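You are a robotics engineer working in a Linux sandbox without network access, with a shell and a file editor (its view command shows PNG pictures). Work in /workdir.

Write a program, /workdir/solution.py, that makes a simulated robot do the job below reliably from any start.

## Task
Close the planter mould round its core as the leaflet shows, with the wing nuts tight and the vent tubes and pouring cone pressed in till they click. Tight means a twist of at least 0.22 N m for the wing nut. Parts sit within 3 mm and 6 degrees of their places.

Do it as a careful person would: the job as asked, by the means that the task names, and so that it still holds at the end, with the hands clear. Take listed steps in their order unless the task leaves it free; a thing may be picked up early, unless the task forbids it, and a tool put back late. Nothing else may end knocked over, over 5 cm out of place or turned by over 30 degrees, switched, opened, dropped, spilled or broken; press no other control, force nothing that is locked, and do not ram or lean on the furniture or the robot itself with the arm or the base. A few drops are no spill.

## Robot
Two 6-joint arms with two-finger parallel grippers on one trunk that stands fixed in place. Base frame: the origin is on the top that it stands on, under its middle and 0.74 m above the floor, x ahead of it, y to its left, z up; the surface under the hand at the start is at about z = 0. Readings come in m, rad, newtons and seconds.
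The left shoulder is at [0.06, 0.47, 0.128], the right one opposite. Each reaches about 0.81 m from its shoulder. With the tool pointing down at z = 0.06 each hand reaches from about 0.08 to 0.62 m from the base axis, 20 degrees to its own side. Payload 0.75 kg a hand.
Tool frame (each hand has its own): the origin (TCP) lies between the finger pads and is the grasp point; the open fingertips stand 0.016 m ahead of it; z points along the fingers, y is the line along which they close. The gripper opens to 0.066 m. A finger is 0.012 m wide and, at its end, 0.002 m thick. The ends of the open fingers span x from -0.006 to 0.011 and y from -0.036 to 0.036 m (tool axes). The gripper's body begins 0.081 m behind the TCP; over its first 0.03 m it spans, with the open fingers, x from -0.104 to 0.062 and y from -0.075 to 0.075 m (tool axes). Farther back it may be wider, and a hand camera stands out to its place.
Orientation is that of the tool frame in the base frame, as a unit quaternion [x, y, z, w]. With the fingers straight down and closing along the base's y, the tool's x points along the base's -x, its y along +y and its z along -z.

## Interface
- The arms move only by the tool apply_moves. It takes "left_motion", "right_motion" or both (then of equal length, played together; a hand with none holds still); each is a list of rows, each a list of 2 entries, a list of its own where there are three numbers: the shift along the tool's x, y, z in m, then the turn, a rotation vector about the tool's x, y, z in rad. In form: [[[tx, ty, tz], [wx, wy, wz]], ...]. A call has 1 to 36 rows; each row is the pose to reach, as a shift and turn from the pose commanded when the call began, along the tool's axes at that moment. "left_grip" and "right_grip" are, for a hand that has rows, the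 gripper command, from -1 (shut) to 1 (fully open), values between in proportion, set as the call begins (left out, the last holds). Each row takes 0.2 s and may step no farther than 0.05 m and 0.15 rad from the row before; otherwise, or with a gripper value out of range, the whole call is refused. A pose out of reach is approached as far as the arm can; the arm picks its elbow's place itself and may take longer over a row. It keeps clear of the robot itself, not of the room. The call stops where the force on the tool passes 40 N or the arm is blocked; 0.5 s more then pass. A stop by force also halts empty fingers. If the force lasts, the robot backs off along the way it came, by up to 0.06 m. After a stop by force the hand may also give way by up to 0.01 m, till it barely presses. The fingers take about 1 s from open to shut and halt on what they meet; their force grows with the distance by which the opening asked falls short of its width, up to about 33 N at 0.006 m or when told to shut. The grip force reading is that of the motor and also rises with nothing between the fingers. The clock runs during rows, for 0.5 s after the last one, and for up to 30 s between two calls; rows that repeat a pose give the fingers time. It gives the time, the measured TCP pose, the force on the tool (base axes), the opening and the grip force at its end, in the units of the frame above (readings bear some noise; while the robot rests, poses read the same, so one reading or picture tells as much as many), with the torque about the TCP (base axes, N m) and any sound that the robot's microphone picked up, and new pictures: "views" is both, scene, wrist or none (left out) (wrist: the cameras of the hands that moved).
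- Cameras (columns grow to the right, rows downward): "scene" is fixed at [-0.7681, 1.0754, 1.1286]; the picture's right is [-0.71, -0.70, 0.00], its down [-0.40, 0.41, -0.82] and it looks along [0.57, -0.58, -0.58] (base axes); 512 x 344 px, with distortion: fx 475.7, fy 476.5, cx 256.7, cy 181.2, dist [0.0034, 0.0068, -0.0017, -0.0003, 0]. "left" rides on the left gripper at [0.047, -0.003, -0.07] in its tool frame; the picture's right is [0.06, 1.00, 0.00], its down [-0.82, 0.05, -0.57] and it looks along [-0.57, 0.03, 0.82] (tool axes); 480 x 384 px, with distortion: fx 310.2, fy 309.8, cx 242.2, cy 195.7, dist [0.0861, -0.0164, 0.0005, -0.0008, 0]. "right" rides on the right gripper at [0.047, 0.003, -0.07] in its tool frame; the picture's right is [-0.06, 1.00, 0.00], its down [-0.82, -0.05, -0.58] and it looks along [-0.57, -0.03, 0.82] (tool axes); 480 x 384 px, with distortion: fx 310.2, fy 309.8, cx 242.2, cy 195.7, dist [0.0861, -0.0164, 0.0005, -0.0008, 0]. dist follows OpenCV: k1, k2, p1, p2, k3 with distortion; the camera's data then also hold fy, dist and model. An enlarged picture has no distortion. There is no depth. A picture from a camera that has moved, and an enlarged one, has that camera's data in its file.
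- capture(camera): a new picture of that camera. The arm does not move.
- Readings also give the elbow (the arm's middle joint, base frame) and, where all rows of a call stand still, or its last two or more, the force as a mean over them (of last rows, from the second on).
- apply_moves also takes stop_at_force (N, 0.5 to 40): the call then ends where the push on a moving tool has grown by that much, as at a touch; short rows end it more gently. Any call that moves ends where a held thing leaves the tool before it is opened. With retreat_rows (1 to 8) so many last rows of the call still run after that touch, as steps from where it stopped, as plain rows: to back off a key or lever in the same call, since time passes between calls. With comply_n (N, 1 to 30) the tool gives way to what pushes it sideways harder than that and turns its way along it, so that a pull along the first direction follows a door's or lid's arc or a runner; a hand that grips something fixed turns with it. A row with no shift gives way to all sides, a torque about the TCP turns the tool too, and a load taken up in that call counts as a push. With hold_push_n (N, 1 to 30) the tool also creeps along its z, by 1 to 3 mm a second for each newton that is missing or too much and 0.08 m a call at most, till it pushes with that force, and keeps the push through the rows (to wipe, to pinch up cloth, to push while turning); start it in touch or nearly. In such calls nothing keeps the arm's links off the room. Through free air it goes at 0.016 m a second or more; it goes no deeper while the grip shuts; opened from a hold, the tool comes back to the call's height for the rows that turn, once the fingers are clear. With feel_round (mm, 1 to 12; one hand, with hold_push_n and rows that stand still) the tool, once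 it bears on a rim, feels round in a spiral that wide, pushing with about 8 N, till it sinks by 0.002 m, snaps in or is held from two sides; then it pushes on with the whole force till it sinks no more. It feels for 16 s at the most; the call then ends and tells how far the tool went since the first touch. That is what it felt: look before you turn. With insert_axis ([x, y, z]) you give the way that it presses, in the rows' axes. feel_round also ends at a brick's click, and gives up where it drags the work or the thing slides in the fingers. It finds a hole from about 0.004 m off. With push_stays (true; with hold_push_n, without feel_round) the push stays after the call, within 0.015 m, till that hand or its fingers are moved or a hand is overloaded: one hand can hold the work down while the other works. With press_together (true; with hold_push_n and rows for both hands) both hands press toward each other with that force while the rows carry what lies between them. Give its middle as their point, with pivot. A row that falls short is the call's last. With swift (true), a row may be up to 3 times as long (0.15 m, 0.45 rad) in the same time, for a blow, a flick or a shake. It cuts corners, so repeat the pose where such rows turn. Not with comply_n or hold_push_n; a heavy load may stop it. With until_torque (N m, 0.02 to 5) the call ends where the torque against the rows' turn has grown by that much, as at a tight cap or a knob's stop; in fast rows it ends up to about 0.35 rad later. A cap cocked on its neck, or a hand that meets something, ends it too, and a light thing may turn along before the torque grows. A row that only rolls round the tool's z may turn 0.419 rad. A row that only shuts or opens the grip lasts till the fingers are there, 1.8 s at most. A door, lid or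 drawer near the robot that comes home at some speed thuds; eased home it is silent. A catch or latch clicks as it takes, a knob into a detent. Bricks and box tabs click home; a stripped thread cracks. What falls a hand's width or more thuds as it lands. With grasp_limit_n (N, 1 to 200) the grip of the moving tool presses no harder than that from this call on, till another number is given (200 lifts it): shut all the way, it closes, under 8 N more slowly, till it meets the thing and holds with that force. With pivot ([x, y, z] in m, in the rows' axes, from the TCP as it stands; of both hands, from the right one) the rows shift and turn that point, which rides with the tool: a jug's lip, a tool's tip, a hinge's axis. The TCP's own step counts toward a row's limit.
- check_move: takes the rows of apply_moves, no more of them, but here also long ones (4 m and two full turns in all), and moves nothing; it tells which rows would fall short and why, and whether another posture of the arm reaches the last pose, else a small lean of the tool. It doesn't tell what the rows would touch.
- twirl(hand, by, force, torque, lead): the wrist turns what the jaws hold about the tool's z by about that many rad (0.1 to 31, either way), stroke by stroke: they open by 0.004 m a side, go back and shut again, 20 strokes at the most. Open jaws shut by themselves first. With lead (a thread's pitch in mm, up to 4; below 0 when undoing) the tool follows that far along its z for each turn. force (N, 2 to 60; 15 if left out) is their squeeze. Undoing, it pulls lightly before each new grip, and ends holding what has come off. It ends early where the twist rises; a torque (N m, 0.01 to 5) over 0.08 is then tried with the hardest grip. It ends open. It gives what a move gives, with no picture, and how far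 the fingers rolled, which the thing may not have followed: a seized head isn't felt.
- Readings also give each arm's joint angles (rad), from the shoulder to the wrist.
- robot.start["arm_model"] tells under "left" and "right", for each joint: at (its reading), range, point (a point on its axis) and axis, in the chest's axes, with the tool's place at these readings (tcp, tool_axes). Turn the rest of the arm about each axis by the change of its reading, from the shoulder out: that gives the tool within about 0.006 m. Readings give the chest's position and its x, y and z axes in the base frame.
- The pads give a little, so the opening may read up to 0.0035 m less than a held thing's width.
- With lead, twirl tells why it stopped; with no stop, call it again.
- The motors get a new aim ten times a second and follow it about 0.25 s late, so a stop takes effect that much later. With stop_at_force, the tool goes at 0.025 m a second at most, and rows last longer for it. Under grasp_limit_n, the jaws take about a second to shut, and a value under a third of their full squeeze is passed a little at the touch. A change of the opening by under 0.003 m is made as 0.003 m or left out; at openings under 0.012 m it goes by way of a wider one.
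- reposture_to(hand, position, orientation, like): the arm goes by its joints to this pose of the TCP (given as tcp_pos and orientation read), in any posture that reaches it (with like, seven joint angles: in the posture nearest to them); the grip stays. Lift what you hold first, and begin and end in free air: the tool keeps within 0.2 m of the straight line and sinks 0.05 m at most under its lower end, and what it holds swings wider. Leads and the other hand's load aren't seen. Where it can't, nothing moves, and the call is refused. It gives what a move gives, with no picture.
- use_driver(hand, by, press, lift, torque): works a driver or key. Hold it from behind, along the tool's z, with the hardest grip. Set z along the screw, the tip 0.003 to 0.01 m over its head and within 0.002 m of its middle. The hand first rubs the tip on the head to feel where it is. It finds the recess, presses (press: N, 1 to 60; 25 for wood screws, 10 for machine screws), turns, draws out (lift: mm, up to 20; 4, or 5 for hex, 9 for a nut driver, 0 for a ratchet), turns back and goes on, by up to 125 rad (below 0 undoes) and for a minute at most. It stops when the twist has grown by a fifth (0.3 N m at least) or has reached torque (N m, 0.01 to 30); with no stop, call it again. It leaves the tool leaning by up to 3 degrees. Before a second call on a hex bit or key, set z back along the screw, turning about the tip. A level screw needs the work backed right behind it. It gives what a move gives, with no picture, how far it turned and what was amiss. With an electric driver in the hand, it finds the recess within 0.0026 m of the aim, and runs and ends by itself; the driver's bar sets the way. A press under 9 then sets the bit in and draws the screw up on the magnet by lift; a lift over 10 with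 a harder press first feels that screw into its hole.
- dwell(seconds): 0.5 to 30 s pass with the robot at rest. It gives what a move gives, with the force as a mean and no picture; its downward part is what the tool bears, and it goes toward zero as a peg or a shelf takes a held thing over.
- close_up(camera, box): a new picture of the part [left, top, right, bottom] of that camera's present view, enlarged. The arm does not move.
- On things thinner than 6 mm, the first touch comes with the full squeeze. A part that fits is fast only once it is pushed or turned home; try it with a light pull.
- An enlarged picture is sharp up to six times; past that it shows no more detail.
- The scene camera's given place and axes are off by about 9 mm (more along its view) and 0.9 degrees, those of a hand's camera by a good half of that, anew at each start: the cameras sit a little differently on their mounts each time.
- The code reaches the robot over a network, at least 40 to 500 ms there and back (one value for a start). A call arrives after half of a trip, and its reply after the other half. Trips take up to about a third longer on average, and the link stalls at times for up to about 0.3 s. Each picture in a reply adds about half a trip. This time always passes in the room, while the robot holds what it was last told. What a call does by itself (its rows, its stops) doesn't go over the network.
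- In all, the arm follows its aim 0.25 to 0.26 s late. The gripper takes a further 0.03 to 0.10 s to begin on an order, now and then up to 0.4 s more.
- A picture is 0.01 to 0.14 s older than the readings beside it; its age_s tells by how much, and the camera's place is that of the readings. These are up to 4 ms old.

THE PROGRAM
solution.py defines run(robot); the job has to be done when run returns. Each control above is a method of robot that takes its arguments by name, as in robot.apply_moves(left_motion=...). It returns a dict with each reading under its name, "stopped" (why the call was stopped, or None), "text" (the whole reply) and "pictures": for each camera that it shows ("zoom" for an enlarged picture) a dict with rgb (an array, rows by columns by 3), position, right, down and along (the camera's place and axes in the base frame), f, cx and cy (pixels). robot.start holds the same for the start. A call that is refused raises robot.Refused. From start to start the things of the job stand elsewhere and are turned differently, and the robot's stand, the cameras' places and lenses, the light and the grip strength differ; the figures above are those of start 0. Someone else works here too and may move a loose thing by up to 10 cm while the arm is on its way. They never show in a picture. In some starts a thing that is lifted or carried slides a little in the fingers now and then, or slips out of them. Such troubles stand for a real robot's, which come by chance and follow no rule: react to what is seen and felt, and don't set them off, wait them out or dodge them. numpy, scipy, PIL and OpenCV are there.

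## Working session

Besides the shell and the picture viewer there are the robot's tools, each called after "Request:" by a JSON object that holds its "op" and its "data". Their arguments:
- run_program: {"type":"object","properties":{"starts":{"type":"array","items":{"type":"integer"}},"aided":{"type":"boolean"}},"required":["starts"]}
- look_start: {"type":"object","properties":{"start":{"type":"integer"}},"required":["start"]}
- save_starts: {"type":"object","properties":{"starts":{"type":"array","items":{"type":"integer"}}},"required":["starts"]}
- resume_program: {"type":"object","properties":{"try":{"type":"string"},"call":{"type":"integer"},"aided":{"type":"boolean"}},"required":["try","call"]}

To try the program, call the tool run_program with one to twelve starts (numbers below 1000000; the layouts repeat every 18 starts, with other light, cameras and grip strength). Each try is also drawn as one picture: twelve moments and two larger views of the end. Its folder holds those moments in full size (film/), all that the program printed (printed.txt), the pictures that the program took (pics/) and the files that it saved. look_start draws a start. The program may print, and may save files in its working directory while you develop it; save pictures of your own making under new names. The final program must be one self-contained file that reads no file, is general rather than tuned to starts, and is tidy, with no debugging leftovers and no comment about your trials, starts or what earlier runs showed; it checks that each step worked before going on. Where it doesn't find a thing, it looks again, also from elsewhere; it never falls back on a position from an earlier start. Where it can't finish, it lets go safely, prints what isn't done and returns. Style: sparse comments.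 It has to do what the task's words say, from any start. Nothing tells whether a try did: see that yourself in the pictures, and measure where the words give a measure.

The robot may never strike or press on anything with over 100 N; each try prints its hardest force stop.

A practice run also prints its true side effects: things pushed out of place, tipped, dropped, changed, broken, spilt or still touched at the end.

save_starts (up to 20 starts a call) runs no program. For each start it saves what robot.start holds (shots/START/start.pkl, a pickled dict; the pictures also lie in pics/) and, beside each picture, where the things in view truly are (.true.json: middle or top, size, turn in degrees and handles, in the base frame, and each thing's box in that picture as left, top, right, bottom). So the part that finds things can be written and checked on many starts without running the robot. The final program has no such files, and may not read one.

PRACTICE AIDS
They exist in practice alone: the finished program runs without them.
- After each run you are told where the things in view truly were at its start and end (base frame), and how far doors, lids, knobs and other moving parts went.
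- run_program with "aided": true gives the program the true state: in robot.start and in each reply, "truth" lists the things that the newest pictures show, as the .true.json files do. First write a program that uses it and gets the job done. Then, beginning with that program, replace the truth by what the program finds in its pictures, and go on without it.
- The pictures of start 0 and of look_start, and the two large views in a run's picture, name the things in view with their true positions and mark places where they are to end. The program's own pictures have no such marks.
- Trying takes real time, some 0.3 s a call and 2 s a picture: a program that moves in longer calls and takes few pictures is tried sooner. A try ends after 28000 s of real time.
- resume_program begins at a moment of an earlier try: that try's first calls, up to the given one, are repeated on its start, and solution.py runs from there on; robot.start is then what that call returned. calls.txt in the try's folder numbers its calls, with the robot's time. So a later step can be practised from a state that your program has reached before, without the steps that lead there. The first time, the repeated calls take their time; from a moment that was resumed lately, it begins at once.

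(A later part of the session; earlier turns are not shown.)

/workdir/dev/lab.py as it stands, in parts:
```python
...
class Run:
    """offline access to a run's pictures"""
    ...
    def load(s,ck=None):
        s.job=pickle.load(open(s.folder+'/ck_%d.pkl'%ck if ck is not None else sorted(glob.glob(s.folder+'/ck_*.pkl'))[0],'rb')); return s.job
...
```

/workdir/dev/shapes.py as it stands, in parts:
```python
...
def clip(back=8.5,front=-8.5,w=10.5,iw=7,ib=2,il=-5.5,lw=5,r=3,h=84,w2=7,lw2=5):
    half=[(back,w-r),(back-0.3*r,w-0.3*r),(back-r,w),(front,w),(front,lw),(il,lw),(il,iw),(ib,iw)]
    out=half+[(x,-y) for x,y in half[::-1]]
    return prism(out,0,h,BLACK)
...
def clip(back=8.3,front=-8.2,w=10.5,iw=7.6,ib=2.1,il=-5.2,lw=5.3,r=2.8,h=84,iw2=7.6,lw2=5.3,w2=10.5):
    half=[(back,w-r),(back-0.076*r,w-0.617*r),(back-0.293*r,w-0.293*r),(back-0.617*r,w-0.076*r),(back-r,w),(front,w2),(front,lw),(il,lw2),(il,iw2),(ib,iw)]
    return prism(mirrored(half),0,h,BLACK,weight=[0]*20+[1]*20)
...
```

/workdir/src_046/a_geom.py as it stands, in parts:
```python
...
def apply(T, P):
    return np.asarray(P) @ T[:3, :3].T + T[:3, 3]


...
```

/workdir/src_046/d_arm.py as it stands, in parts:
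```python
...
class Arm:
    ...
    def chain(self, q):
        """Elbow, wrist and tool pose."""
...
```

```bash
cd /workdir/dev; cat > t_body2.py <<'E'
from lab import *
ev,ok=pickle.load(open('/workdir/tmp/body.pkl','rb'))
r=Run('046_start65'); arms={a.side:a for a in r.job.arms}
def seg(P,a,b):
    t=np.clip((P-a)@(b-a)/((b-a)@(b-a)),0,1); return norm(P-a-t[...,None]*(b-a),axis=-1)
def feats(s,q):
    arm=arms[s]; e,w,T=arm.chain(q); sh=arm.shoulder; foot=sh*[1,1,0]
    p=T[:3,3]; out=[]
    for P in (p,apply(T,[0,0,-.05]),apply(T,[0,0,-.09]),apply(T,[-.09,0,-.11]),w):
        out.append(seg(P,foot,sh))
    return np.array(out)*1e3
for f,n,s,q,T,g,t in ev:
    print(f,n,s[0],np.round(q,2),'z %.0f'%(T[2,3]*1e3),np.round(feats(s,q)),t[0][1] if t else '')
F=np.array([np.r_[feats(s,q),q[2]*100,T[2,3]*1e3] for s,q,T,g in ok])
for k in range(5):
    o=np.argsort(F[:,k])[:6]; print(k); print(np.round(F[o]))
print((F[:,0]<185).mean(),(F[:,0]<170).mean(),(F[:,5]>255).mean())
E
timeout 300 python t_body2.py
```

```text
start33 635 r [-0.6  -0.27  2.66  0.35  0.8  -1.9 ] z 21 [186. 184. 183. 207. 202.] 0.003
start33 636 r [-0.6  -0.27  2.66  0.35  0.8  -1.9 ] z 21 [186. 184. 183. 207. 202.] 0.006
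start33 637 r [-0.6  -0.27  2.66  0.35  0.8  -1.9 ] z 21 [186. 184. 183. 207. 202.] 0.005
start33 638 r [-0.6  -0.27  2.66  0.35  0.8  -1.9 ] z 21 [186. 184. 182. 207. 202.] 0.005
start34 461 r [ 0.16 -0.1   2.56  0.37  1.1  -2.76] z 24 [159. 171. 182. 146. 229.] 0.009
start63 845 r [ 1.7   0.34  1.59 -1.2   0.93 -1.38] z 191 [551. 523. 504. 464. 464.] 0.011
start65 611 r [ 0.58 -0.11  2.5   0.19  1.24 -2.87] z 39 [142. 163. 180. 135. 245.] 0.008
start65 618 r [ 0.57 -0.06  2.5   0.19  1.21  0.26] z 31 [144. 165. 183. 264. 246.] 0.015
start65 623 r [ 0.66 -0.37  2.56  0.12  1.2   0.4 ] z 64 [147. 158. 168. 251. 231.] 0.005
start65 624 r [ 0.66 -0.37  2.56  0.12  1.2   0.42] z 63 [146. 157. 168. 250. 231.] 0.022
start65 625 r [ 0.66 -0.37  2.56  0.12  1.2   0.42] z 63 [146. 157. 168. 250. 231.] 0.02
start65 626 r [ 0.66 -0.37  2.56  0.12  1.2   0.42] z 63 [146. 157. 168. 250. 231.] 0.003
start69 479 r [ 0.7   0.05  2.53  0.52  1.33 -2.77] z 41 [153. 164. 179. 169. 239.] 0.01
start69 480 r [ 0.7   0.05  2.53  0.52  1.33 -2.77] z 41 [152. 164. 179. 169. 239.] 0.013
start69 481 r [ 0.7   0.06  2.53  0.53  1.33 -2.77] z 40 [153. 164. 179. 169. 238.] 0.014
start69 482 r [ 0.7   0.06  2.53  0.52  1.33 -2.77] z 40 [153. 164. 179. 169. 238.] 0.003
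start69 660 r [-0.59 -0.28  2.66  0.36  0.8  -1.89] z 22 [187. 185. 183. 208. 202.] 0.006
start69 661 r [-0.59 -0.27  2.66  0.36  0.8  -1.89] z 22 [187. 185. 183. 208. 202.] 0.005
start69 662 r [-0.59 -0.27  2.66  0.36  0.8  -1.89] z 20 [186. 184. 183. 208. 202.] 0.006
start69 663 r [-0.6  -0.26  2.66  0.36  0.8  -1.89] z 20 [186. 184. 183. 208. 202.] 0.004
0
[[132. 182. 222. 258. 332. 218. 260.]
 [135. 185. 225. 260. 334. 217. 262.]
 [139. 149. 167. 156. 246. 250. 162.]
 [141. 167. 187. 275. 252. 248.  20.]
 [141. 188. 227. 279. 335. 217. 260.]
 [141. 167. 187. 275. 261. 245.  50.]]
1
[[144. 144. 152. 153. 214. 262.  89.]
 [145. 144. 152. 153. 214. 262.  89.]
 [145. 145. 152. 153. 214. 261.  89.]
 [145. 145. 153. 153. 215. 261.  90.]
 [139. 149. 167. 156. 246. 250. 162.]
 [144. 150. 165. 168. 238. 253. 119.]]
2
[[144. 144. 152. 153. 214. 262.  89.]
 [145. 144. 152. 153. 214. 262.  89.]
 [145. 145. 152. 153. 214. 261.  89.]
 [145. 145. 153. 153. 215. 261.  90.]
 [145. 150. 164. 167. 236. 254. 117.]
 [145. 150. 165. 168. 237. 253. 118.]]
3
[[197. 185. 181. 108. 213. 262.  87.]
 [197. 185. 181. 108. 213. 262.  87.]
 [197. 185. 181. 108. 213. 262.  88.]
 [168. 171. 180. 119. 241. 252.  90.]
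 [168. 171. 181. 119. 241. 252.  90.]
 [196. 188. 191. 123. 235. 254. 117.]]
4
[[262. 241. 224. 297. 191. 269.  18.]
 [262. 241. 224. 297. 191. 269.  18.]
 [261. 241. 224. 299. 194. 269.  21.]
 [236. 216. 200. 282. 195. 268.  67.]
 [179. 178. 177. 247. 196. 268.  19.]
 [182. 180. 178. 248. 196. 268.  20.]]
0.014153821124984749 0.009069833651929881 0.005572050270468133
```

```bash
cd /workdir; for s in 59 62 69; do echo "### $s"; grep -n -B9 -A7 "left the tool" runs/046_start$s/o.txt | cut -c1-190; done; for s in 68 70; do echo "### $s"; grep -n -B7 -A9 "TROUBLE" runs/046_start$s/o.txt | cut -c1-190; done
```

```text
### 59
326-  stroke 0.16 [ 1.5 0.9 -0.6]
327-  stroke 0.16 [ 1.2 0.7 -0.8]
328-  stroke 0.2 [-0.5 1.2 -0.5]
329-  stroke 0.15 [ 0.3 0.7 -0.1]
330-  stroke 0.14 [0.6 0.8 0. ]
331-  stroke 0.15 [0.4 0.2 0.1]
332-  stroke 0.16 [-0.1 -0. 0.1]
333-  stroke 0.16 [ 0.3 1.1 -0.1]
334-  stroke 0.15 [ 0.9 -0.6 0.2]
335:   [444 apply_moves] stopped in row 13 (left hand): the held thing left the tool; the commanded pose is now the measured one stopped in row 13 (left hand): the held thing left the tool; 
336-  twist 0.02 1.78 [-0.5 -1.3 -0.6] [ 2.3 -0. 0.2]
337-  twist 0.41 1.83 [ 0.4 -3. 2.2] [ 2.2 -0.1 0.2]
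338-  twist 0.46 1.89 [ 0.7 -3.2 1.6] [ 2.2 -0.2 0.2]
339-  twist 0.57 1.96 [-2.1 0.8 -0.9] [ 2.2 -0.4 0.3]
340-  mould 0.50/26 [ 0. -0.2 -0.3 0.1 -0.1 -0.1]
341-  examine 0.53/220 [ 1. 0.4 2.2 -0.8 -0.5 -18.4] 0.41/220 [ 1.2 1.5 1.5 -2.7 -7.2 167.1] 0.39/170 [ 0.2 3.8 -4.2 -2. -8.5 166.8]
342-== step 12 wing nut call 450 t=875
### 62
551-  mould 0.58/91 [ 1.2 -1. -0.2 -0.1 0. -0.3]
552-  examine 0.71/101 [ 0.1 -1. 2.7 -0.1 0.2 0.1] 0.71/101 [ 0.1 -1. 2.7 -0.1 0.2 0.1] 0.61/87 [ 1.6 -5.1 -0.8 -8.8 -3.6 3.9]
553-  pressed 16 [356.3 9.4 161.6] [-6.1 10.4 0.2] 0.0114
554-  pressed 20 [358.7 9.8 160.3] [-4.9 5.8 0. ] 0.0114
555-  mould 0.61/141 [ 0.3 -0.8 0. -0.1 0. -0.1]
556-  examine 0.71/101 [-0.6 -0.4 1.7 -0.3 0.3 -0.1] 0.71/101 [-0.6 -0.4 1.7 -0.3 0.3 -0.1] 0.59/86 [-1.5 -4.3 -3.3 -9.9 2.2 -0.4]
557-  pressed 20 [357.4 3.6 177.1] [ 1.1 -2.4 1.7] 0.007
558-  pressed 25 [360.1 -1.5 177.2] [ 4.8 -7.2 3.7] 0.007
559-  pressed 30 [362. -7.5 159.8] [ 3.3 -6.7 3.3] 0.0066
560:   [763 apply_moves] stopped in row 2 (left hand): the held thing left the tool; the commanded pose is now the measured one stopped in row 2 (left hand): the held thing left the tool; th
561-  mould 0.62/140 [ 0. -0.4 0. 0. 0. 0. ]
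562-  examine 0.70/101 [-0.6 -0.4 1.8 -0.2 0.4 -0.2] 0.70/101 [-0.6 -0.4 1.8 -0.2 0.4 -0.2] 0.56/86 [-1.4 -4. -3.4 -9.6 2.1 0.1]
563-   [773 apply_moves]  heard: snap
564-  pressed 20 [353.3 7.6 177.1] [-6.5 10.6 -6. ] 0.0066
565-  mould 0.67/95 [ 0.2 -0.1 -0.1 0. 0. 0. ]
566-  examine 0.73/106 [-0.3 -0.5 1.2 0.2 0.3 -0.1] 0.73/106 [-0.3 -0.5 1.2 0.2 0.3 -0.1] 0.59/91 [-1. -4.1 -4.2 -9.5 1.9 1.3]
567-== step 17 vent tube call 777 t=1567
### 69
290-  stroke 0.18 [1.2 0.6 0.1]
291-  stroke 0.13 [0.8 0.4 0.3]
292-  stroke 0.1 [0.5 1. 0.2]
293-  stroke 0.09 [1. 1.1 0.4]
294-  stroke 0.1 [0.3 0.7 1.1]
295-  stroke 0.12 [0.6 0.6 1. ]
296-  stroke 0.12 [0.3 0.3 0.7]
297-  stroke 0.13 [1. 0. 0.3]
298-  stroke 0.12 [ 0.1 0.1 -0.1]
299:   [407 apply_moves] stopped in row 13 (left hand): the held thing left the tool; the commanded pose is now the measured one stopped in row 13 (left hand): the held thing left the tool; 
300-  twist 0.05 1.78 [-1.1 3. -2.3] [ 2.3 -0.6 -0.2]
301-  twist 0.39 1.83 [-1. 2.2 -1.9] [ 2.3 -0.8 -0.2]
302-  twist 0.47 1.9 [-1.7 1.8 -1. ] [ 2.3 -0.9 -0.2]
303-  twist 0.54 1.97 [ 0.2 -1.2 1.5] [ 2.2 -1. -0.2]
304-  mould 0.53/26 [0.1 0.1 0.2 0.1 0. 0. ]
305-  examine 0.54/220 [ 0. 0.7 1.2 -0.6 0.9 156.3] 0.44/220 [ 0.5 1.5 0.9 -4.1 -6.4 161.7] 0.51/220 [ 0.2 0.8 0.7 -1.6 0.9 156.2]
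306-== step 11 wing nut call 413 t=968
### 68
260-  examine 0.63/220 [-0.5 1.4 0. 0. 0.1 0.3] 0.63/220 [-0.5 1.4 0. 0. 0.1 0.3] 0.64/220 [-0.5 1.4 0.1 0. 0.1 0.3]
261-== step 10 wing nut call 311 t=566
262-  plans [0.4 0.4 1.1 2.2] [44, 39, 26, 37]
263-  take wing nut right [ 0.416 -0.5 0.009] 0.0 [-0. -0.97 -0.26] 0
264-  locate ['0.72/120', '0.71/120', '0.71/120'] [ 1.4 1.1 -0.4 -0.8 -0.6 5.5]
265-  at [ 0.3 -0.1 -1.3 0.2 0.4 0.1]
266-  gap 0.0 19.6
267:  TROUBLE the fingers did not close on a wing nut
268-    truth []
269-== step 10 wing nut call 319 t=583
270-  plans [0.4 1. 1.1 2.2] [39, 45, 26, 37]
271-  take wing nut right [ 0.224 -0.307 0.009] 0.0 [-0. -0.97 -0.26] 0
272-  locate ['0.57/120', '0.72/120', '0.72/120'] [-3.7 -2.5 -0.3 0.8 0.6 -8.5]
273-  at [ 0.4 -0.3 -0.7 0. -0.2 0. ]
274-  gap 0.0388 25.8
275-  held 0.68/220 [ 0.7 -0.1 -1.8 0. 0.7 -0.2] 0.72/220 [ 1.2 -0.1 -2.8 -0.1 1.4 -0.5]
276-  mould 0.58/244 [-1.3 0.5 -1.7 -0.2 -0.1 0.1]
--
310-  mould 0.60/135 [ 0.7 1.5 0.1 -0.3 -0.1 -0.1]
311-  examine 0.64/220 [ -0.1 1.2 0.5 -0.8 -0.5 -42.1] 0.64/220 [ -0.1 1.2 0.5 -0.8 -0.5 -42.1] 0.63/220 [ -0.1 1.6 1.5 -0.5 0.5 -42.2]
312-== step 11 wing nut call 375 t=731
313-  plans [2.2 2.4 inf] [45, 26, 37]
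314-  take wing nut right [ 0.417 -0.499 0.008] -0.0 [-0. -0.87 -0.5 ] 0
315-  locate ['0.05/120', '0.04/118', '0.09/108'] [ 6.9 22.6 0.5 3.6 22.7 -119.7]
316-  locate ['0.03/99', '0.07/98'] [ 9. -6.7 0. 0.3 -0.3 -2.5]
317:  TROUBLE a wing nut went missing
318-    truth []
319-== step 11 wing nut call 380 t=739
320-  found wing nut 0.86 (0.41,-0.56)
321-  plans [2.4 inf inf] [26, 32, 37]
322-  take wing nut right [ 0.497 -0.234 0.009] 0.0 [-0. -0.87 -0.5 ] 0
323-  locate ['0.78/120', '0.79/120', '0.78/120'] [ 4.5 1.5 -0.3 -1.1 -0.2 -6.7]
324-  at [-0.4 0.4 0.6 0.2 0. 0.2]
325-  gap 0.0388 25.8
326-  held 0.67/220 [ 1.7 0. -0.4 0.3 1. -0.5] 0.66/220 [ 2. 0.1 -0.9 0.5 1. -0.7]
### 70
466-  take vent tube right [ 0.473 -0.4 0.006] 0.0 [-0. -0.97 -0.26] 0
467-  locate ['0.58/73', '0.60/74', '0.86/86', '0.47/78', '0.59/75', '0.71/72'] [ -2.1 -0.6 0.1 -0.7 1.2 179.1]
468-  plans [1.5 4.8 5.6 inf] [85, 63, 68, 65]
469-  take vent tube left [ 0.08 -0.249 0.006] -0.0 [-0. -0.77 -0.64] 0.3
470-  locate ['0.85/64', '0.86/64', '0.84/65', '0.51/83', '0.69/87', '0.69/87'] [-2. -1.1 0.4 -0.1 1. 1.4]
471-  at [-1.1 0.1 0.8 0.5 0.3 0.3]
472-  gap 0.0 24.4
473:  TROUBLE the fingers did not close on a vent tube
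474-    truth []
475-== step 14 vent tube call 588 t=1256
476-  plans [3.5 4.8 5.6 inf] [85, 63, 68, 65]
477-  take vent tube left [ 0.078 -0.25 0.007] 0.0 [-0. -0.77 -0.64] 0.3
478-  locate ['0.00/67', '0.00/69', '0.00/68', '0.00/75', '0.00/83'] [-5.5 -0.7 0. 0. 0.1 -9.5]
479-  locate ['0.00/63', '0.00/60', '0.20/59', '0.08/66', '0.15/68', '0.13/71'] [ -14.7 -25. 17.4 18.8 -121.9 -123.1]
480:  TROUBLE a vent tube went missing
481-    truth []
482-== step 14 vent tube call 595 t=1278
483-  found vent tube 0.69 (0.03,-0.30)
484-  plans [4.8 5.6 8.4 inf] [63, 68, 54, 65]
485-  relay (np.float64(4.1), 'right', array([ 211.2, -117.2,    6.4,   52.4,  -90.7,  -90.7]))
486-  take vent tube right [ 0.492 -0.366 0.007] -0.0 [-0. -1. -0.] 0.3
487-  locate ['0.85/77', '0.83/78', '0.85/77', '0.48/84', '0.51/84', '0.66/87'] [-1.4 1.3 -0.2 1.7 -1. 0.3]
488-  at [-0.4 -0.3 0.4 0.1 0.2 -0.3]
489-  gap 0.0116 31.0
```

```bash
cd /workdir; grep -n -B62 -A12 "TROUBLE the vent tube did not go in" runs/046_start57/o.txt | cut -c1-230; for f in runs/046_*/o.txt; do awk '/^== step/{if(k=="vent")printf "%d ",n; k=$4; n=0} /gone/{n++} END{print ""}' $f; done
```

```text
529-  mould 0.69/156 [-0.1 0.4 0.4 0. -0.1 0.1]
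530-  examine 0.64/97 [ 0.6 -0.4 2.9 -0.2 0.2 -0.3] 0.64/97 [ 0.6 -0.4 2.9 -0.2 0.2 -0.3] 0.49/83 [ 5.4 -0.3 -3.4 0. -10.1 1.3]
531-   [727 apply_moves]  heard: snap
532-  pressed 16 [241.1 27.7 161.6] [-1. 0.4 -0.4] 0.0116
533-  mould 0.68/160 [-0.3 0.5 0.5 -0.1 -0.1 0. ]
534-  examine 0.67/100 [ 0.5 -0.3 1.6 -0.2 0.1 0.2] 0.67/100 [ 0.5 -0.3 1.6 -0.2 0.1 0.2] 0.49/84 [ 5. -0.7 -4.2 -0.3 -9.7 -5.1]
535-== step 16 vent tube call 731 t=1636
536-  plans [3.3 inf] [87, 14]
537-  take vent tube right [ 0.305 -0.264 0.006] -0.0 [-0. -0.97 -0.26] 0
538-  locate ['0.76/78', '0.76/78', '0.75/79', '0.41/88', '0.50/88', '0.59/91'] [ 0.8 -1.1 0.1 0.2 -0.4 0.8]
539-  at [ 1.3 0.7 0.5 -0.1 0. -0.2]
540-  gap 0.0114 33.0
541-  held 0.63/105 [ 0.2 0.1 -1. 0.1 0.9 0.6] 0.65/111 [ 0.7 0.1 -2.2 0.2 1.6 0.6]
542-  mould 0.64/144 [-0.2 0. -0.4 0. 0.1 -0.1]
543-  off [ 1.3 -0.9 -9. ] [-0.7 -0.8 -0.1]
544-  held 0.60/106 [ 0.2 0.1 -1.1 0.1 1. 0.5] 0.61/113 [ 0.7 0.1 -2.3 0.1 1.7 0.5]
545-  mould 0.63/156 [-0.4 0. -0.3 0. 0.1 0. ]
546-  off [0.6 0.1 1.4] [-0. -0.2 0.1]
547-  height [0.1 1. 3.5] [-0.3 -0.7 4.8]
548-   [748 apply_moves]  the right tool went since the first touch: [-0.0002, -0.0034, -0.0019]
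549-  height [ 0.6 -2. -5.6] [ 3.6 2.7 -0.6]
550-  gone 5.3
551-  held 0.62/104 [ 0.5 0.1 -1. 0. 1.5 0.3] 0.65/110 [ 1. 0.1 -2.2 0.1 2.1 0.4]
552-  mould 0.69/150 [-0.4 0.3 -0.4 0.1 0.1 -0.1]
553-  off [ -0.9 -0.4 -10.1] [-2.1 0.5 -2.7]
554-  held 0.61/106 [ 0.5 0.1 -1.1 0. 1.4 0.3] 0.47/107 [ 1.4 0.1 0.3 -0.1 -5.7 0.4]
555-  mould 0.62/160 [-0.2 0.1 -0.2 0. 0.1 0. ]
556-  off [0.1 0.7 0.1] [0.3 0.1 0.4]
557-  height [-2.1 1. 3.1] [-0.7 0.2 5.2]
558-   [757 apply_moves] stopped in row 2 (right hand): it sank and bears again, or is held from two sides; the commanded pose is now the measured one the right tool went since the first touch: [0.0015, -0.0012, -0.0018] | stopped
559-  height [-0.5 -0. -5.6] [ 1.5 2. -2.3]
560-  gone 5.3
561-  held 0.66/106 [ 1.4 0.1 -1.1 0. -1.5 0.1] 0.65/114 [ 2. 0.1 -2.4 0.1 -1.4 0. ]
562-  mould 0.65/144 [-0.1 -0.1 -0.5 0.1 0.1 0. ]
563-  off [-0.2 0.5 -9.2] [1.5 0.8 1.1]
564-  held 0.56/108 [ 1.3 0.1 -1. 0. -1.4 0.1] 0.59/115 [ 2. 0.1 -2.5 0. -1.5 0. ]
565-  mould 0.60/149 [-0.3 0. -0.3 0. 0.1 0. ]
566-  off [ 0. -0.5 1.2] [-0.3 0.2 0.3]
567-  height [-0.9 -0.2 3.7] [-0.8 0.1 5.5]
568-   [765 apply_moves]  the right tool went since the first touch: [0.0134, -0.0164, -0.0008]
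569-  height [ 12.7 -17.1 -4.1] [ 2. 1.1 -3. ]
570-  gone 4.0
571-  held 0.57/107 [ 1.4 0.1 -1.2 0. -1.6 0.2] 0.59/115 [ 2. 0.1 -2.4 0.2 -1.1 0.3]
572-  mould 0.64/167 [ 0.2 0. -0.2 0.1 0. 0. ]
573-  off [-12.8 17.3 -9.9] [-0.3 0.6 -1.5]
574-  held 0.60/107 [ 1.3 0.1 -1.1 0. -1.3 0.3] 0.52/122 [ 1.8 0.1 -2.1 0.1 -0.7 0.3]
575-  mould 0.60/149 [ 0. 0.1 -0.4 0. 0.1 -0.1]
576-  off [ 0.1 -0.7 0.9] [-0.3 0.1 -0.3]
577-  height [0. 0.8 3.9] [2.1 0.4 6.5]
578-   [772 apply_moves]  the right tool went since the first touch: [-0.0027, -0.0061, -0.0009]
579-  height [-2.8 -5.7 -4. ] [-1.2 -1.1 -1.6]
580-  gone 3.6
581-  held 0.59/108 [ 1.5 0.1 -1.1 0. -1.5 0.3] 0.64/109 [ 2. 0.1 -2.3 0.1 -1.3 0.2]
582-  mould 0.68/134 [-0.1 0. -0.5 0. 0.1 0. ]
583-  off [ 2. 4.3 -9.4] [-1.4 0.5 1.9]
584-  held 0.55/107 [ 1.3 0.1 -0.8 0. -0.8 0.2] 0.55/114 [ 2. 0.1 -2.3 0.1 -1.4 0.2]
585-  mould 0.61/153 [-0.1 0. -0.5 0.1 0.1 0. ]
586-  off [ 1.1 -0.4 -0.1] [-0.7 0.1 -0.2]
587-  height [ 0.7 -0.6 3. ] [-0.4 -0.6 7.6]
588-   [789 apply_moves]  the right tool went since the first touch: [0.0073, -0.0125, 0.0]
589-  height [ 7.8 -13.2 -3.8] [ 2.2 1.1 -1.9]
590-  gone 3.6
591:  TROUBLE the vent tube did not go in
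592-    truth [('nt tube', [0.334, -0.002, 0.152], 1)]
593-  held 0.74/137 [ 1.6 0.1 -1.4 0. -2.1 0.1] 0.77/140 [ 2. 0.1 -2.2 0. -1.8 0.1]
594-== step 16 vent tube call 799 t=1815
595-  plans [0.6 inf] [26, 14]
596-  take vent tube right [ 0.435 -0.035 0.006] 0.0 [-0. -0.87 -0.5 ] 0
597-  locate ['0.81/73', '0.82/73', '0.81/73', '0.47/83', '0.65/88', '0.53/88'] [-0.7 0. 0. 0.5 -0.7 -0.2]
598-  at [-0.3 0.3 -0.1 -0.1 -0.2 0.2]
599-  gap 0.0114 32.9
600-  held 0.52/104 [ 0.7 0.1 -1.1 0.1 0.6 0.2] 0.45/123 [ 3.9 -0.2 -4.6 0.1 -14.9 1.9]
601-  mould 0.60/199 [ 0.4 0.4 -0.5 0.2 0. -0.1]
602-  off [ 0.6 -1.5 -10.9] [-0.3 -0.6 0.2]
603-  held 0.49/108 [ 0.8 0. -1.3 0.1 0.7 0.1] 0.53/109 [ 2.1 0.1 -1. 0.2 -10.4 0.4]
1 1 1 2 
1 1 1 2 
1 1 5 1 1 
1 1 1 3 
2 1 1 1 
1 1 2 2 
1 1 1 1 
3 4 1 0 3 
1 1 1 1 
1 1 1 1 
1 1 1 1 
0 0 1 1 1 1 
```

```bash
cd /workdir; cat tmp/ed.py; cat dev/eng.py; grep -n "\.edge\b\|\.t\b\|misfit\|\.squeeze\|\.force\b\|Refused" src/*.py dev/eng.py | cut -c1-170; head -c 1200 runs/046_start55/calls.txt; ls runs/046_start55 | head -20
```

```text
import re
def sub(path,old,new,count=1):
    s=open('/workdir/src/'+path).read()
    assert s.count(old)>=1,(path,old[:60])
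    assert count!=1 or s.count(old)==1,('many',path,old[:60])
    open('/workdir/src/'+path,'w').write(s.replace(old,new))
def between(path,a,b,new):
    """replaces from the start of a up to the start of b (or the end)"""
    s=open('/workdir/src/'+path).read()
    assert s.count(a)==1,(path,a,s.count(a))
    i=s.index(a); j=s.index(b,i+1) if b else len(s)
    open('/workdir/src/'+path,'w').write(s[:i]+new+s[j:])
import glob, pickle, os, sys
for _f in sorted(glob.glob('/workdir/src/[a-y]_*.py')):
    exec(compile(open(_f).read(), _f, 'exec'), globals())
np.set_printoptions(precision=4, suppress=True, linewidth=200)

def load(run):
    return pickle.load(open(glob.glob('/workdir/runs/%03d_*/log.pkl'%run)[0],'rb'))
def campose(pic):
    R=np.c_[pic['right'],pic['down'],pic['along']]
    u,_,vt=np.linalg.svd(R)
    return frame(pic['position'],u@vt)
def zooms(log):
    """list of dict(tag, cam, pic, state)"""
    out=[]; st={}; tag=None
    for n,k,o in log:
        if n=='note': tag=k['tag']; continue
        st={**st,**{a:b for a,b in o.items() if a!='pictures'}}
        if n=='close_up': out.append(dict(tag=tag,cam=k['camera'],pic=o['pictures']['zoom'],state=st,box=k['box']))
    return out
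def gain_of(rgb):
    a=rgb.reshape(-1,3).astype(float); m=a.max(1); s=(m-a.min(1))/(m+1)
    g=a[(s<0.25)&(m>50)]
    g=np.median(g,0)
    return 0.4/g
def draw(view, edges, scale=1, bright=1.5):
    im=(np.clip(view.rgb*bright,0,1)**0.85*255).astype(np.uint8)[:,:,::-1].copy()
    im=cv2.resize(im,None,fx=scale,fy=scale,interpolation=cv2.INTER_CUBIC)
    for e in edges:
        sure=getattr(e,'sure',np.ones(len(e.uv)))
        for p,s in zip(getattr(e,'now',e.uv),sure):
            q=np.round(((p+0.5)*scale-0.5)*16).astype(int)
            cv2.circle(im,(int(q[0]),int(q[1])),12 if scale<2 else 16,(0,255,0) if s>0.5 else (255,0,255),-1,cv2.LINE_AA,4)
    return im
def montage(ims,cols,path,labels=None):
    H=max(i.shape[0] for i in ims); W=max(i.shape[1] for i in ims)
    ims=[np.pad(i,((0,H-i.shape[0]),(0,W-i.shape[1]),(0,0))) for i in ims]
    for k,i in enumerate(ims): cv2.putText(i,str(labels[k] if labels else k),(3,14),0,.5,(0,255,255),1)
    while len(ims)%cols: ims.append(np.zeros_like(ims[0]))
    cv2.imwrite(path,np.vstack([np.hstack(ims[i:i+cols]) for i in range(0,len(ims),cols)]))

def shapefit(build, par, free, views, Ts, sched=(12,8,5,3,2,1.5,1.2), prior=None, count=500, verbose=True, others=None, fix=None):
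    """bundle: per-view pose + shared shape parameters"""
    par=dict(par); Ts=[T.copy() for T in Ts]; p0=dict(par); T0=[T.copy() for T in Ts]
    nf=len(free); N=nf+6*len(views)
    for sigma in sched:
        m=build(**par)
        dV=[]
        for k in free:
            q=dict(par); q[k]+=0.01; dV.append((build(**q).V-m.V)/0.01)
        es=[Edges(v,m,T,Stage([(m,T)]+(others(i) if others else [])),max(4,2.5*sigma),count) for i,(v,T) in enumerate(zip(views,Ts))]
        dp=np.zeros(nf)
        for it in range(4):
            H=np.zeros((N,N)); g=np.zeros(N)
            for i,(e,T) in enumerate(zip(es,Ts)):
                if not len(e.P): continue
                a,b=m.E[e.edge,0],m.E[e.edge,1]
                D=np.array([d[a]+e.t[:,None]*(d[b]-d[a]) for d in dV]).reshape(nf,len(a),3)
                Pm=e.P+np.tensordot(dp,D,1)
                P=apply(T,Pm); d,sure=e.match(P,sigma); e.sure=sure; e.now=e.view.project(P); e.res=d
                n=np.c_[e.normal,-(e.normal*P[:,:2]).sum(1)/P[:,2]]*(e.view.f/P[:,2:]); n=n@T[:3,:3]
                J=np.c_[(D*n).sum(2).T,n,np.cross(Pm,n)]
                w=sure*e.weight/(1+sigma**2)
                idx=np.r_[np.arange(nf),nf+6*i+np.arange(6)]
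                H[np.ix_(idx,idx)]+=J.T@(J*w[:,None]); g[idx]+=J.T@(d*w)
            for i in range(len(views)):
                s=np.array(prior if prior is not None else [.01]*3+[.05]*3); idx=nf+6*i+np.arange(6)
                H[idx,idx]+=1/s**2; g[idx]-=untwist(inv(T0[i])@Ts[i])/s**2
            for j,k in enumerate(free):
                H[j,j]+=1/1.0**2; g[j]-=(par[k]+dp[j]-p0[k])/1.0**2
            x=np.linalg.solve(H,g)
            dp+=x[:nf]
            for i in range(len(views)): Ts[i]=Ts[i]@twist(x[nf+6*i:nf+6*i+6])
        for j,k in enumerate(free): par[k]+=dp[j]
    C=np.sqrt(np.diag(inv(H)))
    if verbose:
        print({k:'%.2f+-%.2f'%(par[k],C[j]) for j,k in enumerate(free)})
        print('quality',np.round([e.quality() for e in es],2),'rms',np.round([np.sqrt((e.res**2@e.sure)/e.sure.sum()) for e in es],2))
    return par,Ts,es
src/b_vision.py:125:        self.edge, self.t, self.sides = edge[ok], t[ok], sides[:, ok]
src/b_vision.py:127:        self.weight = mesh.W[self.edge]
src/d_arm.py:85:        self.gap, self.squeeze = get("finger_gap"), get("gripper_force")
src/d_arm.py:86:        self.force, self.torque = np.array(get("ft_force")), np.array(get("torque"))
src/d_arm.py:175:            except self.robot.Refused:
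src/e_fit.py:103:        self.x, self.misfit = x[:24], norm(self.residuals(x, origins), axis=1)
src/j_carry.py:143:        self.note("gap", arm.gap, arm.squeeze)
src/j_carry.py:299:            except (Trouble, self.robot.Refused) as trouble:
src/k_build.py:44:        self.note("height", np.round(-arm.error(pose @ inv(arm.hold))[:3] / MM, 1), arm.force)
src/k_build.py:203:                self.note("pressed", force, np.round(arm.tool[:3, 3] / MM, 1), arm.force, arm.gap)
src/k_build.py:251:            self.note("twist", arm.torque[2], round(arm.q[5], 2), arm.force, np.round(arm.error(T)[:3] / MM, 1))
src/k_build.py:347:            except (Trouble, self.robot.Refused) as trouble:
src/k_build.py:364:            except (Trouble, self.robot.Refused) as trouble:
src/k_build.py:373:    except (Trouble, robot.Refused) as trouble:
dev/eng.py:56:                a,b=m.E[e.edge,0],m.E[e.edge,1]
dev/eng.py:57:                D=np.array([d[a]+e.t[:,None]*(d[b]-d[a]) for d in dV]).reshape(nf,len(a),3)
1 0.8 s reposture_to
2 3.5 s apply_moves
3 4.3 s reposture_to
4 7.8 s apply_moves
5 7.9 s capture
6 12.4 s apply_moves
7 12.5 s capture
8 12.7 s close_up
9 14.2 s apply_moves
10 14.3 s close_up
11 15.8 s apply_moves
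12 15.9 s close_up
13 20.4 s apply_moves
14 24.9 s apply_moves
15 25.1 s capture
16 25.2 s close_up
17 26.8 s apply_moves
18 26.9 s close_up
19 28.4 s apply_moves
20 28.6 s close_up
21 30.8 s apply_moves
22 30.9 s close_up
23 33.4 s apply_moves
24 33.5 s close_up
25 37.2 s apply_moves
26 37.4 s close_up
27 39.5 s apply_moves
28 39.6 s close_up
29 42.5 s apply_moves
30 42.6 s close_up
31 45.2 s apply_moves
32 45.3 s close_up
33 49.8 s apply_moves
34 50.8 s apply_moves
35 50.9 s close_up
36 57.9 s apply_moves
37 58.0 s close_up
38 61.6 s apply_moves
39 64.0 s apply_moves
40 64.1 s close_up
41 66.4 s apply_moves
42 66.5 s close_up
43 71.3 s apply_moves
44 71.4 s close_up
45 73.7 s apply_moves
46 73.8 s close_up
47 77.9 s apply_moves
48 78.0 s close_up
49 85.7 s apply_moves
50 87.9 s apply_moves
51 88.0 s close_up
52 91.7 s apply_moves
53 91.8 s close_up
54 96.2 s apply_moves
55 99.6 s apply_moves
56 99.8 s close_up
57 104.5 s apply_moves
58 104.6 s close_up
59 108.3 s applcalls.txt
ck_0.pkl
ck_0_75.pkl
ck_1.pkl
ck_10.pkl
ck_11.pkl
ck_11_439.pkl
ck_12.pkl
ck_13.pkl
ck_14.pkl
ck_15.pkl
ck_16.pkl
ck_17.pkl
ck_18.pkl
ck_2.pkl
ck_3.pkl
ck_4.pkl
ck_5.pkl
ck_6.pkl
ck_7.pkl
```

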